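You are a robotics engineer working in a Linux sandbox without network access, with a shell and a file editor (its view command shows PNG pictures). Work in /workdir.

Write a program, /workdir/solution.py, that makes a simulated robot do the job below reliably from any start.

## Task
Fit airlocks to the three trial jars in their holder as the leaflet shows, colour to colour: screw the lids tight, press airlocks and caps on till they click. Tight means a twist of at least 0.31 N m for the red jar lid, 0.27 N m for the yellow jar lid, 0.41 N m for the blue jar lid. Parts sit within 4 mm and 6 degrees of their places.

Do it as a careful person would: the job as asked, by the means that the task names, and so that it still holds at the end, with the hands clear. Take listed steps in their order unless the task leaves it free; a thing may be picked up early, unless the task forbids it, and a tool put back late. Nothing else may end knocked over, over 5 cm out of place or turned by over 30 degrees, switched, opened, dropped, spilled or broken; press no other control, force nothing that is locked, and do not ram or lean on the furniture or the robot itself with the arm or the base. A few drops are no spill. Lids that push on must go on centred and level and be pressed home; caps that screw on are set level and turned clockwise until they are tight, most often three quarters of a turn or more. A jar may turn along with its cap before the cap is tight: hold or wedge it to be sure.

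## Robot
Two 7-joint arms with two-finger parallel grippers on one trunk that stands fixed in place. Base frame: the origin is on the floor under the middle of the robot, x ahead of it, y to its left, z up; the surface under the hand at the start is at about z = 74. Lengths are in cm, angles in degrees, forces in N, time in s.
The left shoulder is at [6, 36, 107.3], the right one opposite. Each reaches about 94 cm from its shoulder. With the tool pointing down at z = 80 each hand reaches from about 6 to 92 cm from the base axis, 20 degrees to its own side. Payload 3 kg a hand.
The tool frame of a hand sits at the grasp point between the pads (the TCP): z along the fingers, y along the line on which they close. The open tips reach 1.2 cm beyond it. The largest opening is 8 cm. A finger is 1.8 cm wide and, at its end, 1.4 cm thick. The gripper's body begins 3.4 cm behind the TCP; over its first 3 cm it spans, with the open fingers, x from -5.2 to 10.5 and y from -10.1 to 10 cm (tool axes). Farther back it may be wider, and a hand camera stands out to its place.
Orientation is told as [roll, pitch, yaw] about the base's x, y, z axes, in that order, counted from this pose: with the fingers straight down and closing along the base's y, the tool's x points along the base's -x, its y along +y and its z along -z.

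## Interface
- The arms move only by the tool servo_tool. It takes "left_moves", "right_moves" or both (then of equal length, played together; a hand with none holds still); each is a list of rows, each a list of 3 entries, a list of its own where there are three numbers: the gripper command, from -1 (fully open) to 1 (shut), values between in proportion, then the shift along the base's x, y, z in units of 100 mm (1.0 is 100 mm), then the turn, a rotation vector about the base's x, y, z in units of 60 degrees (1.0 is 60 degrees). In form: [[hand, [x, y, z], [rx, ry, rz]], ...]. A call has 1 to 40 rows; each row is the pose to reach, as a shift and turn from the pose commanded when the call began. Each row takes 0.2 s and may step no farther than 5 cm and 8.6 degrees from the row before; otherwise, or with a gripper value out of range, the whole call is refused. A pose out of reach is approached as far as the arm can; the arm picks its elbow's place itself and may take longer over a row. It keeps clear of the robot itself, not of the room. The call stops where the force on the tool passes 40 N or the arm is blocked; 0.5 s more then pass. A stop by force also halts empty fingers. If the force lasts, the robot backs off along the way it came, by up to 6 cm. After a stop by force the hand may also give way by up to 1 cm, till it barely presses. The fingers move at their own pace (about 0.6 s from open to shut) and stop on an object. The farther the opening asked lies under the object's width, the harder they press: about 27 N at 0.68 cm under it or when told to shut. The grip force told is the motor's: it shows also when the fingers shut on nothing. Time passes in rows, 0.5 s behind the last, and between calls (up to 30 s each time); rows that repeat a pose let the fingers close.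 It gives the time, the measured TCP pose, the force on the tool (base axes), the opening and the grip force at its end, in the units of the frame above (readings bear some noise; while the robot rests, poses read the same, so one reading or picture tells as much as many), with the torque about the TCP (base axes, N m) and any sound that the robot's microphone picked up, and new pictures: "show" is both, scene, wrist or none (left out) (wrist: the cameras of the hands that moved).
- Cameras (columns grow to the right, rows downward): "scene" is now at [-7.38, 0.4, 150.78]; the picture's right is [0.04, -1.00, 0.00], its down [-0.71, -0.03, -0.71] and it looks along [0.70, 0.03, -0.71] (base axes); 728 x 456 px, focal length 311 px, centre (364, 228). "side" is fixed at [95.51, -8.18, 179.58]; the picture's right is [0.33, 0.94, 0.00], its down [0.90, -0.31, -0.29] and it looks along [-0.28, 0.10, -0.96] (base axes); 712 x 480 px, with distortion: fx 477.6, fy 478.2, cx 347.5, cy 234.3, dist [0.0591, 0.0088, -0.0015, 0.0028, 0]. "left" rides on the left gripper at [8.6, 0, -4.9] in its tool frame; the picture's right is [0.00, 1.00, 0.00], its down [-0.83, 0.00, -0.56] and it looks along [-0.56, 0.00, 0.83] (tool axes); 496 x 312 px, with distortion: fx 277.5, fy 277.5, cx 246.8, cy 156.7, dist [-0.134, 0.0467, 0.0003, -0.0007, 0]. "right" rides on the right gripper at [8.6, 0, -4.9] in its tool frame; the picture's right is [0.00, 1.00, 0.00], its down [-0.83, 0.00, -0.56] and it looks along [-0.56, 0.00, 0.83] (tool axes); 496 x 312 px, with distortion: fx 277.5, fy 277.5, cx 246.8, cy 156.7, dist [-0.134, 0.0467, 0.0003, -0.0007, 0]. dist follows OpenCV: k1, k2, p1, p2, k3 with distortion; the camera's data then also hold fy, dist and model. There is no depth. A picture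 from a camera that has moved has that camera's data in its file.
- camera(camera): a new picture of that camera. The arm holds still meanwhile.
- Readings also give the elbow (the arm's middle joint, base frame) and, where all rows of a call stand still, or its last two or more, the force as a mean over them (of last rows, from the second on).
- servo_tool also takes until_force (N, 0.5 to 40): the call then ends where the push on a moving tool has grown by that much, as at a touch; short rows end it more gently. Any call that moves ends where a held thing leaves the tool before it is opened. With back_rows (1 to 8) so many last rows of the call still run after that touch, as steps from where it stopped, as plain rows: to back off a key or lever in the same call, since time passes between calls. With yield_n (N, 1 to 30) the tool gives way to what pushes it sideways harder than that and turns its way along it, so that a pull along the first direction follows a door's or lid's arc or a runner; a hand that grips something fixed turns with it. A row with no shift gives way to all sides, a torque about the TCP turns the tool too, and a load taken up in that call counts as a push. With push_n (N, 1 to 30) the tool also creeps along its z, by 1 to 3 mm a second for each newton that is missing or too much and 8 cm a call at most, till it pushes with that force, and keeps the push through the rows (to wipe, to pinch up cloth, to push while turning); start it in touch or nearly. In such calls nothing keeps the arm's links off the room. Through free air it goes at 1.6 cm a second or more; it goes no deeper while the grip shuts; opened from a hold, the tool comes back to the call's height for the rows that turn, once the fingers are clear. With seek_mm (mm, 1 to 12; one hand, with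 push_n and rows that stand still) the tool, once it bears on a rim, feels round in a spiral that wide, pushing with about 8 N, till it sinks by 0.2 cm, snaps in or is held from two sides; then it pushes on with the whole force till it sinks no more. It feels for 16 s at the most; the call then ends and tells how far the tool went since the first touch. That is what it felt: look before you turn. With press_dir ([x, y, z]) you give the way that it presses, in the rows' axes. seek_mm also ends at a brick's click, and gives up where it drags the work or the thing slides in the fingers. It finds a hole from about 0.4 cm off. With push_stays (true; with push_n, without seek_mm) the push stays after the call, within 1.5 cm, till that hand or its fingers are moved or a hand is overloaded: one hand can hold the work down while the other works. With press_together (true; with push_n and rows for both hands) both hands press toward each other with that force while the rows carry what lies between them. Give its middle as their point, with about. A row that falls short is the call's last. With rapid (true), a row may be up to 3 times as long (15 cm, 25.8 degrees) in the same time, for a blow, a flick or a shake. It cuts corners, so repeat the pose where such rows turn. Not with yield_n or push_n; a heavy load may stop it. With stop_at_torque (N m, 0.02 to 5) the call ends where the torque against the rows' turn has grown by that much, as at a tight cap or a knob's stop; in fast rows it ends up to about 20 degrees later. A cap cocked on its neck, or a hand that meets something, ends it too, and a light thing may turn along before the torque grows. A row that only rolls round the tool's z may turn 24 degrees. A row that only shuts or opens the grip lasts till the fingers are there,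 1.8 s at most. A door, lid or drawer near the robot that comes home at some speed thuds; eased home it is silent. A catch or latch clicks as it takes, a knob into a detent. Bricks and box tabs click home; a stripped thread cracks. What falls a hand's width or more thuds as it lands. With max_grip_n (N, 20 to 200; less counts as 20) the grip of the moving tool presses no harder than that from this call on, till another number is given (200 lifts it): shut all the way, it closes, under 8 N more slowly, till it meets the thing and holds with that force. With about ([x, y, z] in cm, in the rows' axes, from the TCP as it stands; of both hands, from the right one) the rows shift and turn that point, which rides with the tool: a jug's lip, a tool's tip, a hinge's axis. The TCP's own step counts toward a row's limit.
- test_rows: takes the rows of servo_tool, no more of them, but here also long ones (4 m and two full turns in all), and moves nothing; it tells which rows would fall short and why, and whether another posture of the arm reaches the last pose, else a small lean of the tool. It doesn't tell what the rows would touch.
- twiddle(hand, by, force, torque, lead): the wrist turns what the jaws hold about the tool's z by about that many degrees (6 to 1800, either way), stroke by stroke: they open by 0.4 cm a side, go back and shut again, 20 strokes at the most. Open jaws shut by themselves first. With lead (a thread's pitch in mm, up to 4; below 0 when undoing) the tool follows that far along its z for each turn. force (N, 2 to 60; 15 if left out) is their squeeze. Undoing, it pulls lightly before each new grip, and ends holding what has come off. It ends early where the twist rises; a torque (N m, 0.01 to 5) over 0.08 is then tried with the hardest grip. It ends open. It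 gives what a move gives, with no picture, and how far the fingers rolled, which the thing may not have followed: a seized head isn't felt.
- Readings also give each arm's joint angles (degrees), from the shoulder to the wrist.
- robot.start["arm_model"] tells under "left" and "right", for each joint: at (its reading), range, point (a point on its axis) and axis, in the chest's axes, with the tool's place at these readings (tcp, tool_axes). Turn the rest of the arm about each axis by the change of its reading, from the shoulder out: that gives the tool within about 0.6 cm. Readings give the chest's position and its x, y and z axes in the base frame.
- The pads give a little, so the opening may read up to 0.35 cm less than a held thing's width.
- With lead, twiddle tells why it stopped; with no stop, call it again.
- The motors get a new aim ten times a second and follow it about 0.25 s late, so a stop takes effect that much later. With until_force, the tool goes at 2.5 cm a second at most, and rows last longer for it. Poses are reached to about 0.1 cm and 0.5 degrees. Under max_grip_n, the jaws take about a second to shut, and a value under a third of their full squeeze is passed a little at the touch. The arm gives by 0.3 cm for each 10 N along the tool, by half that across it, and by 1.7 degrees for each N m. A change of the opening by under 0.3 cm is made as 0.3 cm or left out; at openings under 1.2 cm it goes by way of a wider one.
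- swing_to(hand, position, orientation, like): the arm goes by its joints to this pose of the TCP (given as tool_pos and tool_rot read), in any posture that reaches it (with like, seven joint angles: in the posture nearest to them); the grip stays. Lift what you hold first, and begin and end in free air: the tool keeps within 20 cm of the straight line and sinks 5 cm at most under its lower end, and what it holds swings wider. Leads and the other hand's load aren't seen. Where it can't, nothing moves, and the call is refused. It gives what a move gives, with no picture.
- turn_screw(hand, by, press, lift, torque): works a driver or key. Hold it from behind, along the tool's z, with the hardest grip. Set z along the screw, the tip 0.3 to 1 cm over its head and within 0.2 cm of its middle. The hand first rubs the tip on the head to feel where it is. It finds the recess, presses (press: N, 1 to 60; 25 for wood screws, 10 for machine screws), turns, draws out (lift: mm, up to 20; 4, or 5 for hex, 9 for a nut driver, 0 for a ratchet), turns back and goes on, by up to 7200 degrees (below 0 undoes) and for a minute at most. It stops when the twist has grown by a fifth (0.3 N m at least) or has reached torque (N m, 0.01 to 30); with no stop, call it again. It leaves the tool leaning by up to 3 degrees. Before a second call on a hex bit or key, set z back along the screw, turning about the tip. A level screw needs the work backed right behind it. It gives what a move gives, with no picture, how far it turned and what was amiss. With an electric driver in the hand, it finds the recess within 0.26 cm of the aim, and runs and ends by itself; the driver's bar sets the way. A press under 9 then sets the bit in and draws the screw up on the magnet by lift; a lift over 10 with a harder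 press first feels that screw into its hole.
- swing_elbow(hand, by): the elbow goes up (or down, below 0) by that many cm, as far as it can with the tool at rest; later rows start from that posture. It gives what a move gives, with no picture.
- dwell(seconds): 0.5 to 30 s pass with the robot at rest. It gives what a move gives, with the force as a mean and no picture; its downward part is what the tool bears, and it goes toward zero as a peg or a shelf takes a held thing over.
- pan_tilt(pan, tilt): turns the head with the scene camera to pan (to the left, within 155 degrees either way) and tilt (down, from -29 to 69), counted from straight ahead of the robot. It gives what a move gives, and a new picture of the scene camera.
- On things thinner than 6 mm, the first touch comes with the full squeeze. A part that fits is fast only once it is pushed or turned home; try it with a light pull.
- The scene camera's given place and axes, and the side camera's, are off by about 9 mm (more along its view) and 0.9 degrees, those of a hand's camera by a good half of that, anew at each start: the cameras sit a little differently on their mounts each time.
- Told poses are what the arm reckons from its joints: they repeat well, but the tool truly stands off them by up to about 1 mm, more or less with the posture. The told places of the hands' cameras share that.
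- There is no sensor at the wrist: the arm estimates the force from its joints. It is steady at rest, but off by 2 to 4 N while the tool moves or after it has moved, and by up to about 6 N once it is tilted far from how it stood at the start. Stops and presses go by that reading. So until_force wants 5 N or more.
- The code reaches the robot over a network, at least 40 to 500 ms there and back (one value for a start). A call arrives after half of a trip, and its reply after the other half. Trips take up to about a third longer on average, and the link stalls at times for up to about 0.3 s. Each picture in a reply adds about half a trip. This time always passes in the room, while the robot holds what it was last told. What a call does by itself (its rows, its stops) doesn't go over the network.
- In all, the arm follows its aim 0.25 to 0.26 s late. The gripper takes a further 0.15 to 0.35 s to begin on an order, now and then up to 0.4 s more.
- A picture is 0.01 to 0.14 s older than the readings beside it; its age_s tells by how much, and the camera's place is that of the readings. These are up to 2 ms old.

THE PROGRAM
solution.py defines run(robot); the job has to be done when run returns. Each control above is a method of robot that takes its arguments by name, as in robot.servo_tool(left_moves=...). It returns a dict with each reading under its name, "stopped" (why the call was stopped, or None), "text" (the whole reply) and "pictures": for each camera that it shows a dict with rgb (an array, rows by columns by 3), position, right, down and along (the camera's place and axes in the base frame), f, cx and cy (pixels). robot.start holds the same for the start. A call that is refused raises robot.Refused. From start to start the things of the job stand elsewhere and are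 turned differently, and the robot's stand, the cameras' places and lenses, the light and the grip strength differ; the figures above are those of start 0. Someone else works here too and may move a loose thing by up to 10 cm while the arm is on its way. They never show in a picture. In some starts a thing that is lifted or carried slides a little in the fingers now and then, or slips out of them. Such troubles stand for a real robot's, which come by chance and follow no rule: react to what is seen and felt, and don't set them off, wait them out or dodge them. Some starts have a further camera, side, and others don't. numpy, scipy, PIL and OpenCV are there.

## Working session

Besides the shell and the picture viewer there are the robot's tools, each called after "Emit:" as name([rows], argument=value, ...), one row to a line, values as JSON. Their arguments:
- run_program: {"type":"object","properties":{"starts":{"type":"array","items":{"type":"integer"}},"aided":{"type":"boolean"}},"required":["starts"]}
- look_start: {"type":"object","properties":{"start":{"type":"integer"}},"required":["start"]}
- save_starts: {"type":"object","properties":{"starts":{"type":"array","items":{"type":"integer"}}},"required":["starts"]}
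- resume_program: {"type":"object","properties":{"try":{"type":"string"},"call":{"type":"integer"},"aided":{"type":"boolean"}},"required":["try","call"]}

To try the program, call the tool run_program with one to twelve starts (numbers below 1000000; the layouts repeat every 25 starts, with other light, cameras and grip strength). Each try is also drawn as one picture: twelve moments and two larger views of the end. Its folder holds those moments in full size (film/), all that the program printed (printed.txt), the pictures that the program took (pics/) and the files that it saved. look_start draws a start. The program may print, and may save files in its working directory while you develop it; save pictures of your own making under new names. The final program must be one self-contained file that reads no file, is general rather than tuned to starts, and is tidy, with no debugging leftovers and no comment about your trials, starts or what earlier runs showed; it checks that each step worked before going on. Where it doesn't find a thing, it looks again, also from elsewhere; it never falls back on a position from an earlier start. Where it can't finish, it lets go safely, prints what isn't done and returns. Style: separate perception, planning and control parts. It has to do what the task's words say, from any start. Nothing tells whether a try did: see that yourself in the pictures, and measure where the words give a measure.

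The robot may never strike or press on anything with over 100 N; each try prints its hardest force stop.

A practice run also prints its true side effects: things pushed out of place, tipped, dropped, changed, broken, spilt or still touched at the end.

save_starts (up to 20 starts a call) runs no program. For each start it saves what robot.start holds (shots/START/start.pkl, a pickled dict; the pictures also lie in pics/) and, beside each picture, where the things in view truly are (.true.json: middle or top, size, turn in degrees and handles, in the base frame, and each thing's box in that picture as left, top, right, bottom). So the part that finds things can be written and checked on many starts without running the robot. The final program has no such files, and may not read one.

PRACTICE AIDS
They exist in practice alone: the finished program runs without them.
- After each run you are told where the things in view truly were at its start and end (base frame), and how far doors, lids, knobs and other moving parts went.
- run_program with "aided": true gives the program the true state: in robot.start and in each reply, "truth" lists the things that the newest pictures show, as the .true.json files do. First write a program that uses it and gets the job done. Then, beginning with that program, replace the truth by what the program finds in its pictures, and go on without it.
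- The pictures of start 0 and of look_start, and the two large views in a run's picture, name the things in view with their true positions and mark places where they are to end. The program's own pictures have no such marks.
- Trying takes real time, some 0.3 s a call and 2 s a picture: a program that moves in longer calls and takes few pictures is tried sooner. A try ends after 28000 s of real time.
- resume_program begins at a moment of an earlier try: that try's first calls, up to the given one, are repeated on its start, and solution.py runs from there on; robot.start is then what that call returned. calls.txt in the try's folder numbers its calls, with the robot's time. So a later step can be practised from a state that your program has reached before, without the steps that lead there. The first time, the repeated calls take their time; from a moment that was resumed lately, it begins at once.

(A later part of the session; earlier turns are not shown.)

```bash
cd /workdir && cat src/4_see.py
```

```text
# ======================================================================== perception: finding things

LEVEL = dict(shift=(5, 5, 0.002), tilt=(0.01, 0.01, 20))
LIKELY, SURE = 0.33, 0.58  # ratings
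SEED_HEIGHTS = {CAP: (0.8, 1.8), LID: (1.2, 2.2), JAR: (2.8, 3.8), AIRLOCK: (1.6, 2.6, 3.4), FLOAT: (1.0, 1.8, 2.6)}


def upright_rots(low, high, step):
    return turn(UP, np.arange(low, high + 1e-6, step))


def best_pose(shape, rots, centres, views, gap):
    scores = contrast(shape, rots, centres, views, gap)
    k, m = np.unravel_index(scores.argmax(), scores.shape)
    return Thing(shape, centres[k], rots[m], scores[k, m])


def find_fixture(views, tone, size, height, area, rots, window):
    """A box that stands on the table with its middle at a height, somewhere in an area."""
    shape, coarse = block(tone, size), block(tone, size, min(max(size) / 12, 2.0))
    points = np.c_[area, np.full(len(area), height)]
    around = grid(np.arange(-5, 5.1), np.arange(-5, 5.1), [0])
    found = []
    for seed in peaks(points, vote(views, tone, points, window)[0], 0.25, 7, 6):
        thing = best_pose(coarse, rots, seed + around, views, 1.0)
        thing.shape = shape
        fit([(thing, views, belief(**LEVEL))], (3, 2, 1, 0.5, 0.3))
        thing.rating = rate(thing, views)
        found.append(thing)
    return max(found, key=lambda thing: thing.rating, default=None)


def measure_cast(camera, views, holder):
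    """Sets a camera's colour cast from the grey mat round the holder."""
    points = holder.world(grid(np.arange(-6, 16), np.arange(-29, 30), [-HOLDER_SIZE[2] / 2]))
    points = points[np.any(np.abs(holder.local(points)) > HOLDER_SIZE / 2 + 4, 1)]
    samples = []
    for view in views:
        columns, rows = np.int32(view.project(points[view.shows(points)])).T
        samples.append(np.stack(view.chroma()[:2], -1)[rows, columns])
        vars(view).pop("tones", None)
    camera.cast = np.clip(camera.cast + np.median(np.concatenate(samples), 0), -0.25, 0.25)


def calibrate(holder, views):
    """Finds the holder's exact pose and how the hands' cameras sit, from the holder and the fingers."""
    cameras = list({id(view.camera): view.camera for view in views}.values())
    for camera in cameras:
        camera.offset = np.zeros(6)
        measure_cast(camera, [view for view in views if view.camera is camera], holder)
    fit([(holder, views, belief(**LEVEL))], (4, 2))
    close = [view.from_tool() for view in views]
    for view in close:
        view.clear = np.full_like(view.rgb[..., 0], 255)
    shape = holder_shape()
    holder.shape = shape[shape.point[:, 2] > HOLDER_SIZE[2] / 2 - 0.01]
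    pads = Thing(pad_shape(views[0].opening), np.zeros(3), np.eye(3))
    fit([(holder, views, belief(**LEVEL))], (1.5, 1, 0.6, 0.4), cameras)
    fit([(holder, views, belief(**LEVEL)), (pads, close, belief(1e-4, 1e-3))], (0.35, 0.25, 0.2), cameras)
    for view in views:
        vars(view).pop("clear", None)
    holder.rating = rate(holder, views)


def find_mat(views, holder):
    """The dark mat that the holder stands on."""
    steps = np.arange(-50, 50, 0.5)
    points = holder.centre + grid(steps, steps, [-HOLDER_SIZE[2] / 2])
    dark = np.uint8(vote(views, "mat", points)[0] > 0.35).reshape(len(steps), -1).T
    dark = cv2.morphologyEx(cv2.morphologyEx(dark, cv2.MORPH_CLOSE, np.ones((7, 7))), cv2.MORPH_OPEN, np.ones((5, 5)))
    patches = cv2.findContours(dark, cv2.RETR_EXTERNAL, cv2.CHAIN_APPROX_SIMPLE)[0]
    if not patches:
        return None
    middle, (width, length), angle = cv2.minAreaRect(max(patches, key=cv2.contourArea))
    centre = np.r_[holder.centre[:2] + np.array(middle) / 2 + steps[0], TABLE + MAT_SIZE[2] / 2]
    mat = Thing(block("mat", MAT_SIZE), centre, turn(UP, angle + 90 * (width > length)))
    fit([(mat, views, belief(**LEVEL))], (4, 2, 1, 0.5, 0.3))
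    mat.rating = rate(mat, views)
    return mat


@dataclass
class Bench:
    """What is known of the workplace."""
    holder: Thing
    mat: Thing
    rack: Thing
    leaflet: Thing
    loose: list = field(default_factory=list)
    stacks: dict = field(default_factory=lambda: {colour: [] for colour in COLOURS})

    @property
    def parts(self):
        return sum(self.stacks.values(), self.loose)

    def seat(self, kind, colour):
        """A part as it will stand once it is fitted to the stack of a colour."""
        stack = self.stacks[colour]
        below = [part for part in stack if part.kind is not FLOAT]
        middle = below[-1].centre if below else self.holder.world(HOLES[colour])
        height = self.holder.world(HOLES[colour])[2] + SEATS[kind]
        return Part.at(kind, "white" if kind is FLOAT else colour, np.r_[middle[:2], height], UP)

    def floors(self, point, doubt=0.0):
        """The heights of what a thing near a point may lie on."""
        inside = np.min(MAT_SIZE[:2] / 2 - np.abs(self.mat.local(point)[:2]))
        return [TABLE] * int(inside < doubt) + [TABLE + MAT_SIZE[2]] * int(inside >= -doubt)

    def free(self, points, parts):
        """Which points lie in no fixture and none of the parts, and not behind the leaflet."""
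        sheet = self.leaflet.local(points)
        free = (sheet[:, 0] < -1) | (np.abs(sheet[:, 1]) > LEAFLET_SIZE[1] / 2 + 0.3)
        free &= np.any(np.abs(self.holder.local(points)) > HOLDER_SIZE / 2 + UP, 1)
        for part in parts:
            free &= part.distance(points) > 0.6
        return free


def find_fixtures(views, holder):
    """The bench, or None if one of its fixtures isn't made out."""
    area = holder.centre + grid(np.arange(-25, 45), np.arange(-50, 50), [0])
    area = area[np.any(np.abs(holder.local(area)) > HOLDER_SIZE / 2 + 3, 1), :2]
    rack = find_fixture(views, "wood", RACK_SIZE, TABLE + 2.2, area, upright_rots(-90, 90, 10), 2.5)
    leaning = upright_rots(-45, 45, 5) @ turn(Y, LEAFLET_LEAN)
    leaflet = find_fixture(views, "white", LEAFLET_SIZE, TABLE + 13.05, area, leaning, 15)
    fixtures = find_mat(views, holder), rack, leaflet
    return Bench(holder, *fixtures) if all(thing and thing.rating > 0.3 for thing in fixtures) else None


def nearest_views(views, point, count=8):
    showing = [view for view in views if view.shows(point[None])[0]]
    return sorted(showing, key=lambda view: np.linalg.norm(view.position - point))[:count]


def rests(kind, bench, point):
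    """The ways to rest flat near a point: (rotations, height of the middle)."""
    ways = []
    for floor in bench.floors(point, 1.5):
        ways.append((np.eye(3)[None], floor + kind.half))
        if kind.half > kind.widest:
            ways.append((upright_rots(0, 350, 10) @ turn(Y, 90), floor + kind.widest))
    if kind is AIRLOCK:
        ways[0] = np.eye(3)[None], TABLE + 5.3  # it stands only with its stem in the rack
    return [(rots, z) for rots, z in ways if kind is JAR or abs(z + kind.anchor * rots[0, 2, 2] - point[2]) < 2.2]


def guess_poses(kind, colour, seed, bench, views):
    """Likely poses of a part whose colour lies at the seed, each with the belief in it."""
    shape, guesses = kind.shape(colour, 0.7).moved(-kind.anchor * UP), []
    for rots, z in rests(kind, bench, seed):
        centres = grid(*(seed[:2, None] + np.linspace(-1, 1, 9) * (2.4 if kind is JAR else 1.2)), [z + kind.anchor * rots[0, 2, 2]])
        guesses.append((best_pose(shape, rots, centres, views, 0.3), belief((1, 1, 0.01), (0.05, 0.05, 20))))
    axes = directions(240, -0.45) if kind is AIRLOCK else directions(80, 0)
    rots, centres = np.array([frame_along(axis) for axis in axes]), seed + grid(*[[-0.6, 0, 0.6]] * 3)
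    lowest = centres[:, 2:] - kind.anchor * axes[:, 2] - kind.reach_down(axes[:, 2])
    floors = bench.floors(seed, kind.half + 2)
    scores = contrast(shape, rots, centres, views, 0.3) - 0.15 * np.abs(lowest - np.clip(lowest, floors[0], floors[-1]))
    for axis in peaks(axes, scores.max(0), -1, 0.6, 3 if kind is AIRLOCK else 1):
        k = np.argmax(axes @ axis)
        guesses.append((Thing(shape, centres[scores[:, k].argmax()], rots[k]), belief(1, 15)))
    guesses = [(Part.at(kind, colour, pose.centre - kind.anchor * pose.rot[:, 2], pose.rot[:, 2]), firm)
               for pose, firm in guesses]
    return guesses + [(part.flipped(), firm) for part, firm in guesses if kind is JAR and part.axis[2] < 0.5]


def explain(kind, colour, seed, bench, views):
    """Poses that might explain the pictures at a seed. Those that float or sink are rated down."""
    views = nearest_views(views, seed)
    for part, firm in guess_poses(kind, colour, seed, bench, views):
        fit([(part, views, firm)], (0.8, 0.5, 0.35, 0.25))
        lowest = part.centre[2] - kind.reach_down(part.axis[2])
        gap = min(abs(lowest - floor) for floor in bench.floors(part.centre, kind.half + 1))
        part.rating = rate(part, views) - (0 if firm[2, 2] > 10 else 0.03 + min(0.15 * gap, 0.12))
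        yield part


def candidates(bench, views, kind, colour, count, area):
    """Poses for parts of one sort, from the patches of their colour that no known part accounts for."""
    points = np.concatenate([np.c_[area, np.full(len(area), TABLE + z)] for z in SEED_HEIGHTS[kind]])
    points = points[bench.free(points, bench.parts)]
    known = [part.hull(0.3) for part in bench.parts if part.colour == colour]
    rest = [view.without(known) for view in views]
    inner, shown = vote(rest, colour, points, kind.patch)
    patch = (inner - vote(rest, colour, points, 2.2 * kind.patch)[0]) * (shown >= 2)
    found = []
    for seed in peaks(points, patch, 0.03, 2.5, 3 * count + 3):
        sure = [part for part in found if part.rating > SURE]
        if len(peaks(np.array([part.centre for part in sure]), np.ones(len(sure)), 0, 2, count)) == count:
            break
        if bench.free(seed[None], sure)[0]:
            found += explain(kind, colour, seed, bench, rest)
    return found


def find_parts(bench, views, wanted, area):
    """Adds the wanted (kind, colour)s that lie in an area to the bench; gives those still missing."""
    missing = list(wanted)
    for kind in SEED_HEIGHTS:
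        colours = [colour for sort, colour in wanted if sort is kind]
        pool = [part for colour in dict.fromkeys(colours)
                for part in candidates(bench, views, kind, colour, colours.count(colour), area)]
        for part in sorted(pool, key=lambda part: -part.rating):
            apart = all(other.distance(part.along(kind.half / 4)) > 0.3 for other in bench.parts)
            if (kind, part.colour) in missing and part.rating > LIKELY and apart:
                bench.loose.append(part)
                missing.remove((kind, part.colour))
    return missing


def best_fit(starts, views, firm):
    """The best of the fits from several starts; the first one wins a near tie."""
    best = None
    for part in starts:
        fit([(part, views, firm)], (0.8, 0.5, 0.35, 0.25))
        part.rating = rate(part, views)
        if best is None or part.rating > best.rating + 0.04:
            best = part
    return best


def see_resting(part, view):
    """A part on the bench, as a close view shows it."""
    starts = [replace(part, centre=part.centre + shift) for shift in (0 * X, X, -X, Y, -Y)]
    if part.kind in (JAR, AIRLOCK) and abs(part.axis[2]) < 0.7:
        starts.append(part.flipped())
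    return best_fit(starts, [view], belief((0.5, 0.5, 0.12), (2, 2, 10)))


def see_held(held, view):
    """A part between the fingers, in the tool's frame. It may have slid or swung since it was last seen."""
    down = unit(-view.tool[1][2] * [1, 0, 1] + 1e-6)
    starts = [replace(held, centre=turn(Y, swing) @ held.centre + slide * down, rot=turn(Y, swing) @ held.rot)
              for slide, swing in product((0, 0.7, 1.4, -0.7), (0, -12, 12, -28, 28))]
    return best_fit(starts, [view.from_tool()], belief((0.5, 0.04, 0.5), (0.7, 8, 0.7)))


def see_fitted(part, views, doubt=0.3):
    """A part of a stack, which stands upright at a known height."""
    return best_fit([replace(part)], views, belief((doubt, doubt, 0.02), (0.5, 0.5, 0.5)))


def hollowness(part, view, end):
    """How much one end (1 or -1) of a float differs inside from its rim; None if the view doesn't show it well."""
    middle = part.along(end * FLOAT.half)
    sight = view.position - middle
    rim, inside = (part.world(circles([(end * FLOAT.half, radius)], 24)) for radius in (0.95, 0.55))
    shown = view.shows(rim) & view.shows(inside)
    if end * part.axis @ unit(sight) < 0.3 or shown.sum() < 8:
        return None
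    rim, inside = (np.log(view.sample(view.smooth, view.project(points[shown])).mean(1) + 0.02) for points in (rim, inside))
    return float(np.mean(np.abs(rim - inside)))


def closed_end_up(part, view):
    """A float with its axis toward its closed end, as far as a close view tells."""
    for end in (1, -1):
        hollow = hollowness(part, view, end)
        if hollow is not None:
            return part.flipped() if (hollow > 0.13) == (end > 0) else part
    return part


def follow_holder(bench, guess, views):
    """Finds the holder anew near a guess, takes the stacks along, and strikes off the parts that have left them."""
    old, holder = bench.holder, replace(bench.holder, centre=guess.centre, rot=guess.rot)
    fit([(holder, views, belief(**LEVEL))], (3, 1.5, 0.6, 0.3))
    if rate(holder, views) < LIKELY:
        return
    bench.holder = holder
    for stack in bench.stacks.values():
        for part in stack:
            part.centre = holder.world(old.local(part.centre))
        while stack and see_fitted(stack[-1], nearest_views(views, stack[-1].centre)).rating < 0.25:
            stack.pop()
```

```bash
cd /workdir && cat src/5_room.py src/6_plan.py
```

```text
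# ======================================================================== planning: the arms and the room

LINK_RADIUS = 5.8


class Kinematics:
    """Forward and inverse kinematics of one arm, for many poses at once."""

    def __init__(self, start, side):
        model = start["arm_model"][side]
        chest = np.array(start["chest position"], float)
        axes = np.array(start["chest axes"], float).T
        self.zero = np.radians(model["at"])
        self.low, self.high = np.radians(model["range"]).T
        self.points = np.array(model["point"]) @ axes.T + chest
        self.axes = unit(np.array(model["axis"]) @ axes.T)
        self.tcp = axes @ model["tcp"] + chest
        self.tool = orthonormal(axes @ np.array(model["tool_axes"]).T)
        self.cross = [np.cross(np.eye(3), a) for a in self.axes]
        self.bulge = 1 if side == "right" else -1

    def forward(self, q):
        """TCP, tool axes, and each joint's point and axis for joint angles q (n x 7)."""
        change = np.atleast_2d(q) - self.zero
        rot = np.tile(np.eye(3), (len(change), 1, 1))
        shift = np.zeros((len(change), 3))
        points, axes = [], []
        for k, (point, axis, cross) in enumerate(zip(self.points, self.axes, self.cross)):
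            points.append(rot @ point + shift)
            axes.append(rot @ axis)
            angle = change[:, k, None, None]
            rot = rot @ (np.eye(3) + np.sin(angle) * cross + (1 - np.cos(angle)) * (cross @ cross))
            shift = points[-1] - rot @ point
        return rot @ self.tcp + shift, rot @ self.tool, np.stack(points, 1), np.stack(axes, 1)

    def links(self, q):
        """The middles of balls of LINK_RADIUS that fill the wrist and the forearm."""
        tcp, tool, points, axes = self.forward(q)
        wrist, bulge, forearm = points[:, 5], 7 * self.bulge * axes[:, 5], -axes[:, 4]
        forearm = forearm * np.sign(np.sum(forearm * (points[:, 3] - wrist), 1, keepdims=True))
        head = tcp - 22 * tool[..., 2]
        return np.stack([head, (head + wrist) / 2, wrist, wrist + bulge, wrist + bulge + 7 * forearm,
                         wrist + bulge / 2 + 14 * forearm, wrist + 21 * forearm, wrist + 28 * forearm], 1)

    def margin(self, q):
        """Degrees left to the nearest joint stop."""
        return np.degrees(np.minimum(q - self.low, self.high - q).min(-1))

    def strain(self, q):
        """How awkward a posture is: joints near their stops, the elbow swung far out."""
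        room = np.degrees(np.minimum(q - self.low, self.high - q))
        return (np.clip(1 - room / 35, 0, None) ** 2).sum(-1) + 0.12 * q[..., 2] ** 2

    def track(self, q, pos, rot, steps=30, relax=True):
        """Joint angles near q that reach the poses, and whether they do."""
        q = np.array(q, float)
        for step in range(steps + 1):
            tcp, tool, points, axes = self.forward(q)
            error = np.c_[(pos - tcp) / 30, Rot.from_matrix(rot @ tool.transpose(0, 2, 1)).as_rotvec()]
            if step == steps:
                break
            jac = np.concatenate([np.cross(axes, tcp[:, None] - points) / 30, axes], 2)
            inverse = jac @ np.linalg.inv(jac.transpose(0, 2, 1) @ jac + 2e-3 * np.eye(6))
            move = (inverse @ error[..., None])[..., 0]
            if relax and step < steps - 5:
                zone = np.radians(35)
                ease = np.clip(1 - (q - self.low) / zone, 0, None) - np.clip(1 - (self.high - q) / zone, 0, None)
                ease[:, 2] -= 0.08 * q[:, 2]
                move += 0.6 * (ease - (inverse @ (jac.transpose(0, 2, 1) @ ease[..., None]))[..., 0])
            move *= np.minimum(1, 0.5 / (np.abs(move).max(1, keepdims=True) + 1e-9))
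            q = np.clip(q + move, self.low + 0.02, self.high - 0.02)
        return q, (np.linalg.norm(error[:, :3], axis=1) < 0.005) & (np.linalg.norm(error[:, 3:], axis=1) < 0.01)

    def solve(self, pos, rot):
        """The easiest posture for each pose, and its strain (infinite where out of reach)."""
        pos, rot = np.reshape(pos, (-1, 3)), np.reshape(rot, (-1, 3, 3))
        seeds = np.radians([[20, 30, 0, 95, 0, 55, roll] for roll in (-160, -45, 70)])
        n = len(pos)
        q, reached = self.track(np.repeat(seeds, n, 0), np.tile(pos, (3, 1)), np.tile(rot, (3, 1, 1)))
        strain = np.where(reached, self.strain(q), np.inf).reshape(3, n)
        best = strain.argmin(0)
        return q.reshape(3, n, 7)[best, np.arange(n)], strain[best, np.arange(n)]


def surface(boxes, step):
    """Points on the outside of some boxes."""
    clouds = []
    for low, high in boxes:
        cloud = grid(*(np.linspace(a, b, int(np.ceil((b - a) / step)) + 1) for a, b in zip(low, high)))
        clouds.append(cloud[np.any(np.isclose(cloud, low) | np.isclose(cloud, high), 1)])
    return np.concatenate(clouds)


PALM_POINTS, FINGER_POINTS = surface(PALM, 1.8), surface(FINGER, 0.75)


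def finger_points(openings):
    one = FINGER_POINTS + np.multiply.outer(openings, Y)[..., None, :] / 2
    return np.concatenate([one, one * [1, -1, 1]], -2)


def placed(points, positions, rots):
    """The points of a tool, at each of its poses."""
    return points @ rots.transpose(0, 2, 1) + positions[:, None]


def box_distance(thing, size, points):
    out = np.abs(thing.local(points)) - size / 2
    return np.linalg.norm(np.maximum(out, 0), axis=-1) + np.minimum(out.max(-1), 0)


class Room:
    """What the hands have to keep clear of: the bench's fixtures and the given parts."""

    def __init__(self, bench, parts):
        self.bench = bench
        self.solids = [(part.hull(), part.distance) for part in parts]
        for thing, size in ((bench.holder, HOLDER_SIZE), (bench.rack, RACK_SIZE)):
            self.solids.append((thing.world(corners(-size / 2, size / 2)), partial(box_distance, thing, size)))

    def height(self, points):
        return np.minimum(points[..., 2] - TABLE, box_distance(self.bench.mat, MAT_SIZE, points))

    def leaflet_distance(self, points):
        """The leaflet counts as solid from its face back to the wall."""
        leaflet = self.bench.leaflet
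        local, ahead = leaflet.local(points), (points - leaflet.centre) @ unit(leaflet.rot[:, 0] * [1, 1, 0])
        sheet = np.maximum(-local[..., 0], np.abs(local[..., 1]) - LEAFLET_SIZE[1] / 2)
        top = leaflet.world(LEAFLET_SIZE * UP / 2)[2]
        return np.minimum(np.maximum(sheet, points[..., 2] - top) - LEAFLET_SIZE[0], WALL_BEHIND_LEAFLET - ahead)

    def distance(self, points, most):
        """From each set of points to the nearest thing that stands on the table, up to a limit."""
        near = np.minimum(self.leaflet_distance(points), most)
        low, high = points.min((0, 1)), points.max((0, 1))
        for hull, distance in self.solids:
            first, last = hull.min(0) - most, hull.max(0) + most
            if np.all((first < high) & (last > low)):
                close = np.all((points > first) & (points < last), -1)
                near[close] = np.minimum(near[close], distance(points[close]))
        return near.min(-1)

    def gap(self, points, most):
        return np.minimum(self.distance(points, most), self.height(points).min(-1))

    def hand_room(self, positions, rots, openings, most=1.5):
        """How much room the hand has at each pose; below 0 it touches something."""
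        fingers, palm = (placed(points, positions, rots) for points in (finger_points(openings), PALM_POINTS))
        room = np.where(self.height(fingers).min(-1) < 0.1, -np.inf, self.height(palm).min(-1) - 0.25)
        rest = room > 0
        if rest.any():
            near = np.minimum(self.distance(fingers[rest], most), self.distance(palm[rest], most + 0.3) - 0.3)
            room[rest] = np.minimum(room[rest], near)
        return room

    def link_room(self, kinematics, q, most=3.0):
        return self.gap(kinematics.links(q), most + LINK_RADIUS) - LINK_RADIUS


class UnseenRoom(Room):
    """The room before the first look: all that is lower than a finished stack counts as taken."""

    def __init__(self):
        pass

    def gap(self, points, most):
        return points[..., 2].min(-1) - (TABLE + 18)


# ======================================================================== planning: grasps

HOVER = 2.5  # how far over a rim a part is held to be lined up


@dataclass(eq=False)
class Grasp:
    """The tool's pose in the frame of a part."""
    offset: np.ndarray
    rot: np.ndarray
    width: float
    cost: float = 0.0


def across(kind, height, slant, side=-1, short=0.0, cost=0.0):
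    """Jaws across a part, the tool slanted from its axis, the camera toward its top (1) or its foot (-1)."""
    z = -turn(Y, slant) @ UP
    return Grasp(height * UP + short * X, np.column_stack([np.cross(side * Y, z), side * Y, z]), 2 * kind.widest, cost)


def lengthwise(height, short, width, skew, lean, side, cost):
    """Jaws on the two ends of a part, turned from its axis by the skew and leaning about their closing line."""
    axes = turn(X, skew) @ turn(UP, lean) @ np.column_stack([np.cross(side * UP, -X), side * UP, -X])
    return Grasp(height * UP + short * X, axes, width, cost)


def clear_of(kind, grasps):
    body = Part.at(kind, "white", np.zeros(3), UP)
    return [grasp for grasp in grasps if body.distance(PALM_POINTS @ grasp.rot.T + grasp.offset).min() > 0.3]


def slants(most, step):
    return [(slant, side) for slant in np.arange(0, most + 1, step) for side in (-1, 1) if slant or side < 0]


@cache
def fitting_grasps(kind):
    """The ways to hold a part from which it can be fitted; the hand's camera has to see what matters."""
    if kind is JAR:
        found = [across(kind, t, slant, side, 0, slant / 200 + 0.15 * (side > 0) + abs(t - 2.3) / 5)
                 for t in (2.3, 2.8) for slant, side in slants(90, 15)]
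    elif kind is AIRLOCK:
        found = [across(kind, t, slant, side, short, abs(slant - 30) / 100 + abs(t - 2.4) / 10 + short / 3)
                 for t in (2.4, 1.0) for slant, side in slants(70, 10) for short in (0, 0.6) if side < 0]
    elif kind is FLOAT:
        found = [across(kind, t, slant, side, short, slant / 200 + 0.1 * (side > 0) + abs(t - 1.7) / 5 + short / 4)
                 for t in (1.7, 1.2) for slant, side in slants(90, 10) for short in (0, 0.4, 0.7) if slant or not short]
    else:
        found = [across(kind, 1.4 - kind.half, 0)]
    return clear_of(kind, found)


@cache
def moving_grasps(kind):
    """The ways to hold a part that do for getting it out of a tight place."""
    if kind in (LID, CAP):
        return [across(kind, 1.4 - kind.half + slant / 100, slant, side, short, slant / 60 + short / 2)
                for slant, side in slants(40, 10) for short in (0, 0.4)]
    heights = {JAR: (2.3, 0, -2.3, -4.2), AIRLOCK: (3.3, 1.5, -0.8), FLOAT: (1.5, 0.8, 0, -0.8, -1.5)}[kind]
    found = [across(kind, t, slant, side, short, abs(t) / kind.half / 3 + short / 3)
             for t in heights for slant, side in slants(150, 10) for short in (0.3, 0.7)]
    leans = list(product(range(-50, 51, 10), (-1, 1)))
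    if kind is AIRLOCK:
        found += [lengthwise(0.85, 1.8, 6.1, skew, 0, side, 1.0) for skew in (-8, 0, 8) for side in (-1, 1)]
        found += [lengthwise(1.1, 0.5, 6.5, skew, lean, side, 0.8) for skew in (-30, 30) for lean, side in leans]
    if kind is FLOAT:
        found += [lengthwise(0, short, 3.3 + abs(skew) / 35, skew, 0, side, 0.3 + abs(skew) / 40)
                  for short in (0.35, 0.75) for skew in (-20, 0, 20) for side in (-1, 1)]
    return clear_of(kind, found)


@dataclass
class Stance:
    """A pose of the tool at a part, the way back from it, and the arm and the posture that reach it."""
    grasp: Grasp
    position: np.ndarray
    rot: np.ndarray
    back: np.ndarray
    cost: float
    opening: float = 0.0
    side: str = None
    joints: np.ndarray = None


def stack(stances, *names):
    return (np.array([getattr(stance, name) for stance in stances]) for name in names)


def with_room(room, stances):
    """Those stances that the open hand can come down to, each with its opening and the cost of tight room."""
    positions, rots, backs = stack(stances, "position", "rot", "back")
    widths = np.array([stance.grasp.width for stance in stances])
    openings, worth = widths.copy(), np.full(len(stances), -np.inf)
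    for gap, loss in ((0.35, 0.45), (0.8, 0.0)):
        opening = np.minimum(widths + 2 * gap, 8.0)
        free = np.where(np.isfinite(worth) | (gap < 0.5), np.inf, 0)
        for share, lift in ((0, 0), (0.5, 0), (1, 0), (1, 4), (1, 9)):
            k = np.nonzero(free > 0.03)[0]
            if len(k):
                at = positions[k] + share * backs[k] + lift * UP
                free[k] = np.minimum(free[k], room.hand_room(at, rots[k], opening[k]))
        better = (free > 0.03) & (free - loss > worth)
        openings[better], worth[better] = opening[better], free[better] - loss
    return [replace(stance, opening=opening, cost=stance.cost + 0.4 * (1.5 - free) ** 2)
            for stance, opening, free in zip(stances, openings, worth) if np.isfinite(free)]


def within_reach(side, kinematics, room, stances):
    """Those stances that an arm reaches, each with its posture and the cost of its strain."""
    positions, rots, backs = stack(stances, "position", "rot", "back")
    joints, strain = kinematics.solve(positions, rots)
    before, reached = kinematics.track(joints, positions + backs, rots, 10, False)
    links = np.minimum(room.link_room(kinematics, joints), room.link_room(kinematics, before))
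    margin = np.minimum(kinematics.margin(joints), kinematics.margin(before))
    costs = np.where(reached & (links > 0.5) & (margin > 4), strain + 0.1 * (3 - links), np.inf)
    return [replace(stance, side=side, joints=q, cost=stance.cost + cost)
            for stance, q, cost in zip(stances, joints, costs) if np.isfinite(cost)]


def best_stance(arms, room, stances, further=lambda stance: 0.0, slack=0.5):
    """A cheap stance that one of the arms can take, counting the cost of what follows from it."""
    stances, best = sorted(stances, key=lambda stance: stance.cost), None
    for first in range(0, len(stances), 200):
        if best and stances[first].cost + slack > best.cost:
            break
        roomy = [stance for stance in with_room(room, stances[first:first + 200]) if not best or stance.cost < best.cost]
        reached = [stance for arm in arms.items() for stance in within_reach(*arm, room, roomy)] if roomy else []
        for stance in sorted(reached, key=lambda stance: stance.cost):
            if best and stance.cost + slack / 2 > best.cost:
                break
            stance.cost += further(stance)
            if stance.cost < (best.cost if best else np.inf):
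                best = stance
    return best


def spun(part, step):
    """The part's axes rolled about its axis, from where x is as steep as it can be."""
    lead = UP if abs(part.axis[2]) < 0.999 else X
    x = unit(lead - part.axis * (part.axis @ lead))
    return np.column_stack([x, np.cross(part.axis, x), part.axis]) @ turn(UP, np.arange(0, 360, step))


def from_above(part, grasps, cost=0.0):
    """The stances at a part that rests on the bench. Jaws that close level are preferred."""
    frames, found = spun(part, 15 if abs(part.axis[2]) > 0.95 else 7.5), []
    for grasp in grasps:
        positions, rots = part.centre + frames @ grasp.offset, frames @ grasp.rot
        lowest = placed(corners(*PALM[0]), positions, rots)[..., 2].min(1)
        found += [Stance(grasp, positions[k], rots[k], -4.5 * rots[k, :, 2], cost + grasp.cost + 3 * rots[k, 2, 1] ** 2)
                  for k in np.nonzero((rots[:, 2, 2] < -0.45) & (lowest > TABLE + 0.25))[0]]
    return found


def at_seat(seat, grasp):
    """The stances that hold a part at its seat. A float is let go as deep in its cup as the fingers allow."""
    frames, rise = spun(seat, 7.5), 0.0
    positions, rots = seat.centre + frames @ grasp.offset, frames @ grasp.rot
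    if seat.kind is FLOAT:
        rim = seat.centre[2] + TOUCH[FLOAT] - FLOAT.half
        rise = max(0.0, rim + 0.35 - placed(finger_points(grasp.width), positions, rots)[..., 2].min())
    return [Stance(grasp, position + rise * UP, rot, (TOUCH[seat.kind] - rise + HOVER) * UP, 0.3 * rise)
            for position, rot in zip(positions, rots) if rise < 3.7]


def set_down(bench, part, grasp):
    """The stances that put a held part on a free spot at the robot's side of the mat, its top toward the robot."""
    kind, found = part.kind, []
    axes = [(UP, 0.0)] * (kind is not AIRLOCK)
    if kind.half > kind.widest:
        axes += [(turn(UP, heading) @ -bench.holder.rot[:, 0], 0.2 + abs(heading) / 150) for heading in range(-135, 181, 45)]
    for spot in bench.holder.world(grid((-16, -24), (-36, -27, -18, 18, 27, 36), [0])):
        crowding = min((np.linalg.norm((other.centre - spot)[:2]) for other in bench.loose if other is not part), default=99)
        for axis, cost in axes if crowding > 8 else ():
            centre = np.r_[spot[:2], bench.floors(spot)[0] + kind.reach_down(axis[2])]
            found += from_above(Part.at(kind, part.colour, centre, axis), [grasp], cost + ramp(crowding, 16, 8))
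    return found


def plan_taking(arms, room, part, grasps, releases):
    """The best stance to take a part with a grasp from which one of its releases can be reached."""
    @cache
    def cost_of_release(grasp, side):
        stance = best_stance({side: arms[side]}, room, releases(grasp))
        return stance.cost if stance else np.inf

    return best_stance(arms, room, from_above(part, grasps), lambda stance: cost_of_release(stance.grasp, stance.side))


def walled_in(arms, bench, part):
    """Whether the stacks will leave no way to take a part by the time its turn comes."""
    kinds = list(SEATS)
    room = Room(bench, [bench.seat(kind, colour) for kind in kinds[:kinds.index(part.kind) + 1] for colour in COLOURS])
    grasps = fitting_grasps(CAP) if part.kind is CAP else moving_grasps(part.kind)
    return best_stance(arms, room, from_above(part, grasps), slack=np.inf) is None


def viewing_pose(target, rot, distance):
    return target - rot @ (LENS + distance * SIGHT)


def plan_look(arms, room, target, heading):
    """A stance from which a hand's camera looks at a point, about along a heading."""
    stances, open_hand = [], Grasp(np.zeros(3), np.eye(3), 8.0)
    for aside, lean, distance in product(range(-40, 41, 20), (-25, -10, 5), (24, 30, 36)):
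        rot = tool_axes(heading + aside, lean)
        sight = target - np.outer(np.arange(5, distance), rot @ SIGHT)
        cost = abs(aside) / 80 + abs(distance - 28) / 30 + abs(lean + 5) / 100 + (room.gap(sight[None], 1)[0] < 0.5)
        stances.append(Stance(open_hand, viewing_pose(target, rot, distance), rot, np.zeros(3), cost))
    return best_stance(arms, room, stances)


# ======================================================================== planning: ways

def raised(kinematics, pose, heights):
    """Postures with the tool straight over a pose (position, rot, joints), at each height or as near as it gets."""
    position, rot, joints = pose
    above = position + np.outer(np.maximum(heights - position[2], 0), UP)
    q, reached = kinematics.track(np.tile(joints, (len(above), 1)), above, rot, 15, False)
    reached &= kinematics.margin(q) > min(3, kinematics.margin(joints))
    return q[np.maximum.accumulate(np.arange(len(q)) * reached)]


def swings(kinematics, first, last, count):
    """The postures that split a swing so that the tool keeps near the straight line."""
    q = np.linspace(first, last, count + 1)
    positions, rots = kinematics.forward(q)[:2]
    return kinematics.track(q, np.linspace(positions[0], positions[-1], count + 1), rots, 8 * (count > 1), False)[0]


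def swing_room(kinematics, room, stops, points):
    """How much room the arm and the points that ride on its tool have in the swings from stop to stop."""
    least = np.inf
    for first, last in pairwise(stops):
        q = np.linspace(first, last, 6 + int(np.abs(last - first).sum() * 5))
        positions, rots = kinematics.forward(q)[:2]
        off = np.linalg.norm(np.cross(positions - positions[0], unit(positions[-1] - positions[0] + 1e-6)), axis=1)
        if off.max() > 15 or positions[[0, -1], 2].min() - positions[:, 2].min() > 4:
            return -np.inf
        least = min(least, room.gap(placed(points, positions, rots), 3).min(), room.link_room(kinematics, q).min())
    return least


def plan_way(kinematics, room, start, end, points):
    """The postures of a way that rises from one pose, swings across and ends over another; and its room."""
    heights = np.arange(TABLE + 8, TABLE + 45, 4)
    ends, best = list(zip(raised(kinematics, start, heights), raised(kinematics, end, heights))), (None, -np.inf)
    for count, (first, last) in product((1, 2, 4), ends):
        stops = swings(kinematics, first, last, count)
        free = swing_room(kinematics, room, stops, points)
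        if free > best[1] + 0.2:
            best = stops, free
        if free > 2.5:
            return stops, free
    return best
```

```bash
cd /workdir && cat src/7_control.py src/8_cell.py; cat dev.py; cat lg.sh; cat sub.py
```

```text
# ======================================================================== control: one arm

SIDES = {"left": 1, "right": -1}


class Mishap(Exception):
    """A step did not go as planned; the message tells what was seen or felt."""


class Link:
    """The robot's controls, its latest readings and what it has heard."""

    def __init__(self, robot):
        self.robot, self.reading, self.sounds = robot, robot.start, []

    def call(self, control, **arguments):
        try:
            reply = getattr(self.robot, control)(**arguments)
        except self.robot.Refused as refusal:
            raise Mishap(f"{control} was refused: {refusal}") from None
        self.reading = {**self.reading, **reply}
        if reply.get("heard"):
            self.sounds.append(str(reply["heard"]))
        return reply


def paced(length):
    """The shares of a way, so many full rows long, at which its rows end. They shorten toward the end."""
    shares, left = [], length
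    while left > 0.33:
        left -= min(1, 0.18 + 0.45 * left)
        shares.append(1 - left / length)
    return shares + [1.0]


class Arm:
    """Moves one hand. Every move is reckoned from the measured pose."""

    def __init__(self, link, side):
        self.link, self.side = link, side
        self.kinematics = Kinematics(link.robot.start, side)
        self.camera = Camera()
        self.command = -1.0
        self.held = None  # the part between the fingers, in the tool's frame
        self.width = 0.0  # of that part, as the jaws found it

    def read(self, name):
        return np.array(self.link.reading[f"{self.side}_{name}"], float)

    @property
    def position(self):
        return self.read("tool_pos")

    @property
    def rot(self):
        return Rot.from_euler("xyz", self.read("tool_rot"), degrees=True).as_matrix() @ TOOL_DOWN

    @property
    def joints(self):
        return np.radians(self.read("joint angles"))

    @property
    def opening(self):
        return float(self.read("grip_width"))

    @property
    def load(self):
        """The held part, where it is now."""
        return self.held.in_world(self.position, self.rot)

    @property
    def grasp(self):
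        axes = frame_along(self.held.axis)
        return Grasp(-self.held.centre @ axes, axes.T, self.width)

    def play(self, shifts, spins, **options):
        rows = [[self.command, (shift / 10).tolist(), (spin / 60).tolist()] for shift, spin in zip(shifts, spins)]
        reply = self.link.call("servo_tool", **{f"{self.side}_moves": rows}, **options)
        self.check_load()
        return reply

    def check_load(self):
        if self.held and self.opening < min(self.width - 1.5, self.width / 2):
            part, self.held = self.held, None
            raise Mishap(f"the {part} slipped out of the {self.side} hand")

    def move(self, position, rot=None, **options):
        """Goes along a straight line through free air."""
        shift = position - self.position
        spin = np.zeros(3) if rot is None else Rot.from_matrix(rot @ self.rot.T).as_rotvec(degrees=True)
        shares = paced(max(np.linalg.norm(shift) / 4.5, np.linalg.norm(spin) / 8))
        reply = self.play(np.outer(shares, shift), np.outer(shares, spin), **options)
        if np.linalg.norm(self.position - position) > 1.5:
            raise Mishap(f"the {self.side} hand fell short: {reply['stopped']}")

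    def feel(self, position, force, step=0.5):
        """Creeps toward a point till the push has grown by a force; gives how far it stopped short."""
        shift = position - self.position
        shares = np.linspace(0, 1, int(np.clip(np.linalg.norm(shift) / step, 0, 39)) + 2)[1:]
        self.play(np.outer(shares, shift), np.outer(shares, np.zeros(3)), until_force=force)
        return float(np.linalg.norm(self.position - position))

    def roll(self, degrees, **options):
        """Turns the tool about its own z."""
        shares = np.linspace(0, 1, int(abs(degrees) / 20) + 2)[1:]
        self.play(np.outer(shares, np.zeros(3)), np.outer(shares, degrees * self.rot[:, 2]), **options)

    def swing(self, joints):
        (position,), (rot,) = self.kinematics.forward(joints)[:2]
        with warnings.catch_warnings(action="ignore"):
            orientation = Rot.from_matrix(rot @ TOOL_DOWN).as_euler("xyz", degrees=True)
        reply = self.link.call("swing_to", hand=self.side, position=position.tolist(), orientation=orientation.tolist(),
                               like=np.degrees(joints).tolist())
        self.check_load()
        if np.linalg.norm(self.position - position) > 2:
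            raise Mishap(f"the {self.side} arm's swing fell short: {reply['stopped']}")

    def hold_still(self, **options):
        return self.play(np.zeros((1, 3)), np.zeros((1, 3)), **options)

    def open(self, opening=8.0):
        self.held = None
        if abs(self.command - (1 - opening / 4)) > 0.01:
            self.command = float(1 - opening / 4)
            self.hold_still()

    def shut(self, width):
        """Closes the jaws, which are to stop on something of about that width."""
        self.command = 1.0
        self.hold_still()
        self.width = self.opening
        if not -0.65 < self.width - width < 0.45:
            raise Mishap(f"the {self.side} jaws stopped at {self.width:.2f} cm instead of {width:.2f} cm")

    def look(self):
        picture = self.hold_still(show="wrist")["pictures"][self.side]
        return View(picture, self.camera, (self.position, self.rot), self.opening)


# ======================================================================== control: getting about and looking

# Views of the right hand, mirrored for the left: target in the holder's frame, heading, lean, distance.
OVERVIEW = (((0, 0, 1.8), -60, -10, 29), ((0, 0, 1.8), 0, -15, 30), ((15, -6, -2), 0, 3, 35),
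            ((0, 0, 1.8), 70, 10, 31), ((0, 0, 1.8), 150, -25, 31), ((14, -30, -2), 170, -28, 34),
            ((18, -24, -2), 65, 8, 35), ((20, -27, -2), 0, 0, 36), ((-3, -28, -2), 0, -10, 36))
PARKING = np.array([36.0, 56.0, 108.0])  # of the left hand


class Cell:
    """The two arms at the bench."""

    def __init__(self, robot):
        self.link = Link(robot)
        self.arms = {side: Arm(self.link, side) for side in SIDES}
        self.models = {side: arm.kinematics for side, arm in self.arms.items()}
        self.head = Camera()
        self.bench = None

    def room(self, but=None):
        return Room(self.bench, [part for part in self.bench.parts if part is not but]) if self.bench else UnseenRoom()

    def travel(self, arm, position, rot, joints=None):
        """Rises, swings across and comes down to a pose."""
        if joints is None:
            (joints,), (strain,) = arm.kinematics.solve(position, rot)
            if np.isinf(strain):
                raise Mishap(f"the {arm.side} hand can't reach {position.round()}")
        near = np.linalg.norm(position - arm.position) < 2.5 and np.abs(joints - arm.joints).max() < 0.3
        if not near:
            points = np.vstack([PALM_POINTS, finger_points(arm.opening)] + ([arm.held.hull()] if arm.held else []))
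            stops, free = plan_way(arm.kinematics, self.room(), (arm.position, arm.rot, arm.joints),
                                   (position, rot, joints), points)
            if free < 0.5:
                raise Mishap(f"no clear way for the {arm.side} hand to {position.round()}")
            rise = arm.kinematics.forward(stops[0])[0][0, 2] - arm.position[2]
            if rise > 0.7:
                arm.move(arm.position + rise * UP)
            for stop in stops[1:]:
                arm.swing(stop)
        if near or np.linalg.norm(position - arm.position) > 0.3:
            arm.move(position, rot)

    def park(self, arm):
        place = PARKING * [1, SIDES[arm.side], 1]
        if np.linalg.norm(arm.position - place) > 3:
            self.travel(arm, place, tool_axes(0))

    def alone(self, side):
        """An arm, once the other one is out of its way."""
        for other in self.arms.values():
            if other.side != side:
                self.park(other)
        return self.arms[side]

    def stand_by(self, stance):
        """Takes the stance's arm to where its way in begins."""
        arm = self.alone(stance.side)
        self.travel(arm, stance.position + stance.back, stance.rot, stance.joints)
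        return arm

    def spot_holder(self):
        """The holder, roughly, from the head's camera."""
        for arm in self.arms.values():
            self.park(arm)
        for pan, tilt in ((0, 45), (0, 36), (20, 42), (-20, 42)):
            view = View(self.link.call("pan_tilt", pan=pan, tilt=tilt)["pictures"]["scene"], self.head)
            holder = find_fixture([view], "wood", HOLDER_SIZE, TABLE + MAT_SIZE[2] + HOLDER_SIZE[2] / 2,
                                  grid(np.arange(35, 95), np.arange(-45, 45)), upright_rots(-90, 90, 10), 8)
            if holder and holder.rating > LIKELY:
                return holder
        raise Mishap("the holder isn't to be seen")

    def overview(self, holder, aside):
        """Pictures of the whole bench from both hands, their headings turned aside by some degrees."""
        views = []
        for side, sign in SIDES.items():
            arm = self.alone(side)
            arm.open()
            for target, heading, lean, distance in OVERVIEW:
                rot = holder.rot @ tool_axes(aside - sign * heading, lean)
                with suppress(Mishap):
                    self.travel(arm, viewing_pose(holder.world(np.multiply(target, [1, -sign, 1])), rot, distance), rot)
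                    views.append(arm.look())
        return views

    def look_round(self, target, headings=(0, 90, 180, 270)):
        """Pictures of a spot from several sides, with the hand that is nearer to it as far as that will do."""
        nearer = min(self.arms.values(), key=lambda arm: np.linalg.norm(arm.position - target)).side
        views = []
        for heading in headings:
            stance = plan_look({nearer: self.models[nearer]}, self.room(), target, heading)
            if stance:
                with suppress(Mishap):
                    arm = self.stand_by(stance)
                    arm.open()
                    views.append(arm.look())
        return views

    def survey(self, aside=0):
        """Finds the fixtures and checks the stacks; forgets the loose parts. Gives the pictures."""
        holder = self.bench.holder if self.bench and not aside else self.spot_holder()
        views = self.overview(holder, aside)
        if len(views) < len(OVERVIEW):
            raise Mishap("too few pictures of the bench could be taken")
        if self.bench:
            follow_holder(self.bench, holder, views)
            self.bench.loose = []
        else:
            calibrate(holder, views)
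            self.bench = find_fixtures(views, holder) if holder.rating > SURE else None
        if not self.bench:
            raise Mishap("the holder, the mat, the rack and the leaflet weren't all made out")
        return views


# ---------------------------------------------------------------- DEV ONLY
import pickle, time, traceback, sys
np.set_printoptions(suppress=True, linewidth=220, precision=2)
class D:
    f=None; truth={}; floats=[]; recs=[]; n=0; t=0; t0=time.time(); c0=time.process_time(); job=None; views=[]; depth=0
def log(*a):
    if D.f is None: D.f=open('dev.txt','w')
    print(f'[{D.n} {D.t:.0f}s w{time.time()-D.t0:.0f}]',*a,file=D.f,flush=True)
_print=print
def print(*a,**k):
    if 'file' not in k: log('PRINT',*a)
    _print(*a,**k)
NAMES={'jar':'%s trial jar','lid':'%s jar lid','airlock':'%s airlock','cap':'%s airlock cap'}
def note_truth(o):
    T=o.get('truth')
    if not T: return
    fl=[t for t in T if 'float' in t['name']]
    D.floats=fl+[t for t in D.floats if all(np.linalg.norm(np.subtract(t['centre'],u['centre']))>1.5 for u in fl)][:max(0,6-len(fl))]
    for t in T: t['n']=D.n; D.truth[t['name']]=t
def tru(p):
    if p.kind is FLOAT: return min(D.floats,key=lambda t:np.linalg.norm(t['centre']-p.centre)+.001*(D.n-t['n']),default=None)
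    return D.truth.get(NAMES[p.kind.name]%p.colour)
def desc(p):
    t=tru(p); s=f'{p} r{p.rating:.2f} at {p.centre} t{angle_between(p.axis,UP):.1f}'
    return s+(f' ERR{p.centre-t["centre"]} t{t["tilt"]}'+('' if t['n']==D.n else f' (old {t["n"]})') if t else '')
_call=Link.call
def call(self,control,**a):
    try: o=_call(self,control,**a)
    except Mishap as e: log('REFUSED',e); raise
    D.n+=1; D.t=o.get('time_s',D.t); note_truth(o)
    if o.get('heard'): log('heard',o['heard'])
    if o.get('stopped') and 'as was asked' not in o['stopped']: log('stopped',control,o['stopped'][:160])
    if control=='swing_to':
        e=np.abs(np.array(o[a['hand']+'_joint angles'])-a['like'])
        if e.max()>12: log('swing posture differs',np.round(a['like']),o[a['hand']+'_joint angles'])
    return o
Link.call=call
def pack(v):
    return dict(png=cv2.imencode('.png',v.rgb)[1],cam=(v.camera.offset.copy(),v.camera.cast.copy()),tool=v.tool,opening=v.opening,
                g={k:getattr(v,k) for k in('told_position','told_axes','focal','middle','dist')})
def pp(p): return (p.kind.name,p.colour,p.centre.copy(),p.rot.copy(),p.rating)
_look=Arm.look
def look(self):
    v=_look(self); v.idx=len(D.views); D.views.append(dict(pack(v),side=self.side,n=D.n,truth=self.link.reading.get('truth'))); return v
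Arm.look=look
def wrap(name,after,owner=None):
    g=globals(); f=getattr(owner,name) if owner else g[name]
    def w(*a,**k):
        c=time.process_time(); r=f(*a,**k)
        try: after(r,time.process_time()-c,*a,**k)
        except Exception: log('DEVERR',traceback.format_exc()[-300:])
        return r
    setattr(owner,name,w) if owner else g.__setitem__(name,w)
def rec(tag,prior,r,v): D.recs.append((tag,pp(prior),pp(r),v.idx))
wrap('see_resting',lambda r,c,p,v:(rec('rest',p,r,v),log(f' rest v{v.idx}',desc(r),'moved',r.centre-p.centre,f'{angle_between(r.axis,p.axis):.0f}')))
wrap('see_held',lambda r,c,p,v:(rec('held',p,r,v),log(f' held v{v.idx}',desc(r.in_world(*v.tool)),'moved',r.centre-p.centre,f'{angle_between(r.axis,p.axis):.1f} w{v.opening}')))
wrap('see_fitted',lambda r,c,p,V,*a:(rec('fitted',p,r,V[0]),log(f' base v{V[0].idx}',desc(r),'moved',r.centre-p.centre)) if V else 0)
wrap('hollowness',lambda r,c,p,v,end:log(f' hollow v{v.idx} end{end} {r:.2f}') if r is not None else 0)
def _bf(r,c,starts,V,firm):
    if sys._getframe(2).f_code.co_name=='fit_held': rec('check',r,r,V[0]); log(f' check v{V[0].idx}',desc(r))
wrap('best_fit',_bf)
wrap('find_parts',lambda r,c,B,V,W,area:log(f'find_parts {c:.0f}s v{V[0].idx}..{V[-1].idx} missing',[(k.name,c) for k,c in r],*['\n      '+desc(p) for p in B.loose if (p.kind,p.colour) in W]))
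wrap('calibrate',lambda r,c,h,V:log(f'calibrate {len(V)} views r{h.rating:.2f}',h.centre,D.truth.get('jar holder',{}).get('centre')))
wrap('find_fixtures',lambda r,c,V,h:log('fixtures',r and [(round(t.rating,2),h.local(t.centre)) for t in(r.mat,r.rack,r.leaflet)]))
def _plan(r,c,job,kind,colours):
    save_state()
    if r:
        p,s,col=r; log(f'PLAN {c:.1f}s {p} -> {col} {s.side} cost {s.cost:.2f} open {s.opening:.1f} w{s.grasp.width:.1f} off {s.grasp.offset} slant {angle_between(s.grasp.rot[:,2],-UP):.0f} lean {angle_between(s.rot[:,2],-UP):.0f}')
    else: log(f'PLAN {c:.1f}s none')
wrap('plan',_plan,Job)
wrap('plan_way',lambda r,c,*a:log(f' way {c:.1f}s free {r[1]:.1f} n{0 if r[0] is None else len(r[0])-1}') if r[1]<2.5 or c>.7 or len(r[0])>2 else 0)
wrap('feel',lambda r,c,arm,pos,force,*a:log(f'  feel {force} short {r:.2f}',arm.position,'F',arm.read('wrist_force'),arm.held and desc(arm.load)),Arm)
wrap('shut',lambda r,c,arm,w:log(f'  shut {arm.width:.2f}/{w:.2f} F{arm.read("grip_force")}'),Arm)
wrap('roll',lambda r,c,arm,d,**k:log(f'  roll {d}',arm.position,'q7',arm.read('joint angles')[6],arm.read('moment'),*[(n,t['centre'][2],t['yaw']) for n,t in D.truth.items() if t['n']==D.n and ('jar' in n) and np.linalg.norm((t['centre']-arm.position)[:2])<2]) if k else 0,Arm)
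def _mv(r,c,arm,*a,**k):
    if sys._getframe(2).f_code.co_name=='twist_tight':
        R=arm.link.reading; log('  tw',R['left_moment'][2],R['right_moment'][2],R['left_wrist_force'],*[t['yaw'] for n,t in sorted(D.truth.items()) if t['n']==D.n and 'jar' in n and 'holder' not in n and np.linalg.norm((t['centre']-arm.position)[:2])<2])
wrap('move',_mv,Arm)
def state():
    J=D.job; B=J.bench
    return dict(n=D.n,fix=[(t.centre,t.rot) for t in(B.holder,B.mat,B.rack,B.leaflet)],loose=[pp(p) for p in B.loose],stacks={c:[pp(p) for p in s] for c,s in B.stacks.items()},
                tight=[p.colour for p in J.tight],cams={s:(a.camera.offset,a.camera.cast) for s,a in J.cell.arms.items()},reading={k:v for k,v in J.cell.link.reading.items() if k not in('pictures','text','truth')},
                commands={s:a.command for s,a in J.cell.arms.items()})
D.states=[]
def save_state(): D.states.append(state())
_tighten=tighten
def tighten(cell,colour): save_state(); log('TIGHTEN',colour); _tighten(cell,colour)
KINDS={k.name:k for k in SEATS}
def unp(t): k=KINDS[t[0]]; return Part(k.shape(t[1]),t[2].copy(),t[3].copy(),t[4],k,t[1])
def bench_of(S):
    hs=holder_shape(); shapes=[hs[hs.point[:,2]>HOLDER_SIZE[2]/2-.01],None,None,None]
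    return Bench(*[Thing(s,*f) for s,f in zip(shapes,S['fix'])],[unp(t) for t in S['loose']],{c:[unp(t) for t in s] for c,s in S['stacks'].items()})
RESUME=None
def run(robot):
    note_truth(robot.start)
    if RESUME:
        S=pickle.loads(RESUME); robot.start.update({**S['reading'],**robot.start}) ; D.n=S['n']
    job=D.job=Job(robot)
    if RESUME:
        job.cell.bench=B=bench_of(S); job.tight={B.stacks[c][1] for c in S['tight']}; job.surveys=1; sv=job.survey
        for s,a in job.cell.arms.items(): a.camera.offset,a.camera.cast=S['cams'][s]; a.command=S['commands'][s]
        job.survey=lambda:setattr(job,'survey',sv)
    try: job.work()
    except Exception: print(traceback.format_exc()[-1500:])
    finally:
        try: job.finish()
        finally:
            pickle.dump(dict(views=D.views,recs=D.recs,states=D.states),open('log.pkl','wb')); log('END cpu',round(time.process_time()-D.c0))
#!/bin/bash
# lg.sh run from to [grep -v pattern]
grep -v '^      ' runs/$1/dev.txt | sed -E 's/^\[([0-9]+) [0-9]+s (w[0-9]+)\]/\1/; s/ +/ /g; s/\[ /[/g; s/ \]/]/g' | awk -v a=$2 -v b=$3 '$1>=a && $1<=b' | grep -Ev "${4:-zzzz}" | cut -c1-${W:-160}
def sub(f,a,b):
    f='/workdir/src/'+f if not f.startswith('/') else f
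    s=open(f).read(); assert s.count(a)==1,(f,a[:60],s.count(a)); open(f,'w').write(s.replace(a,b))
```

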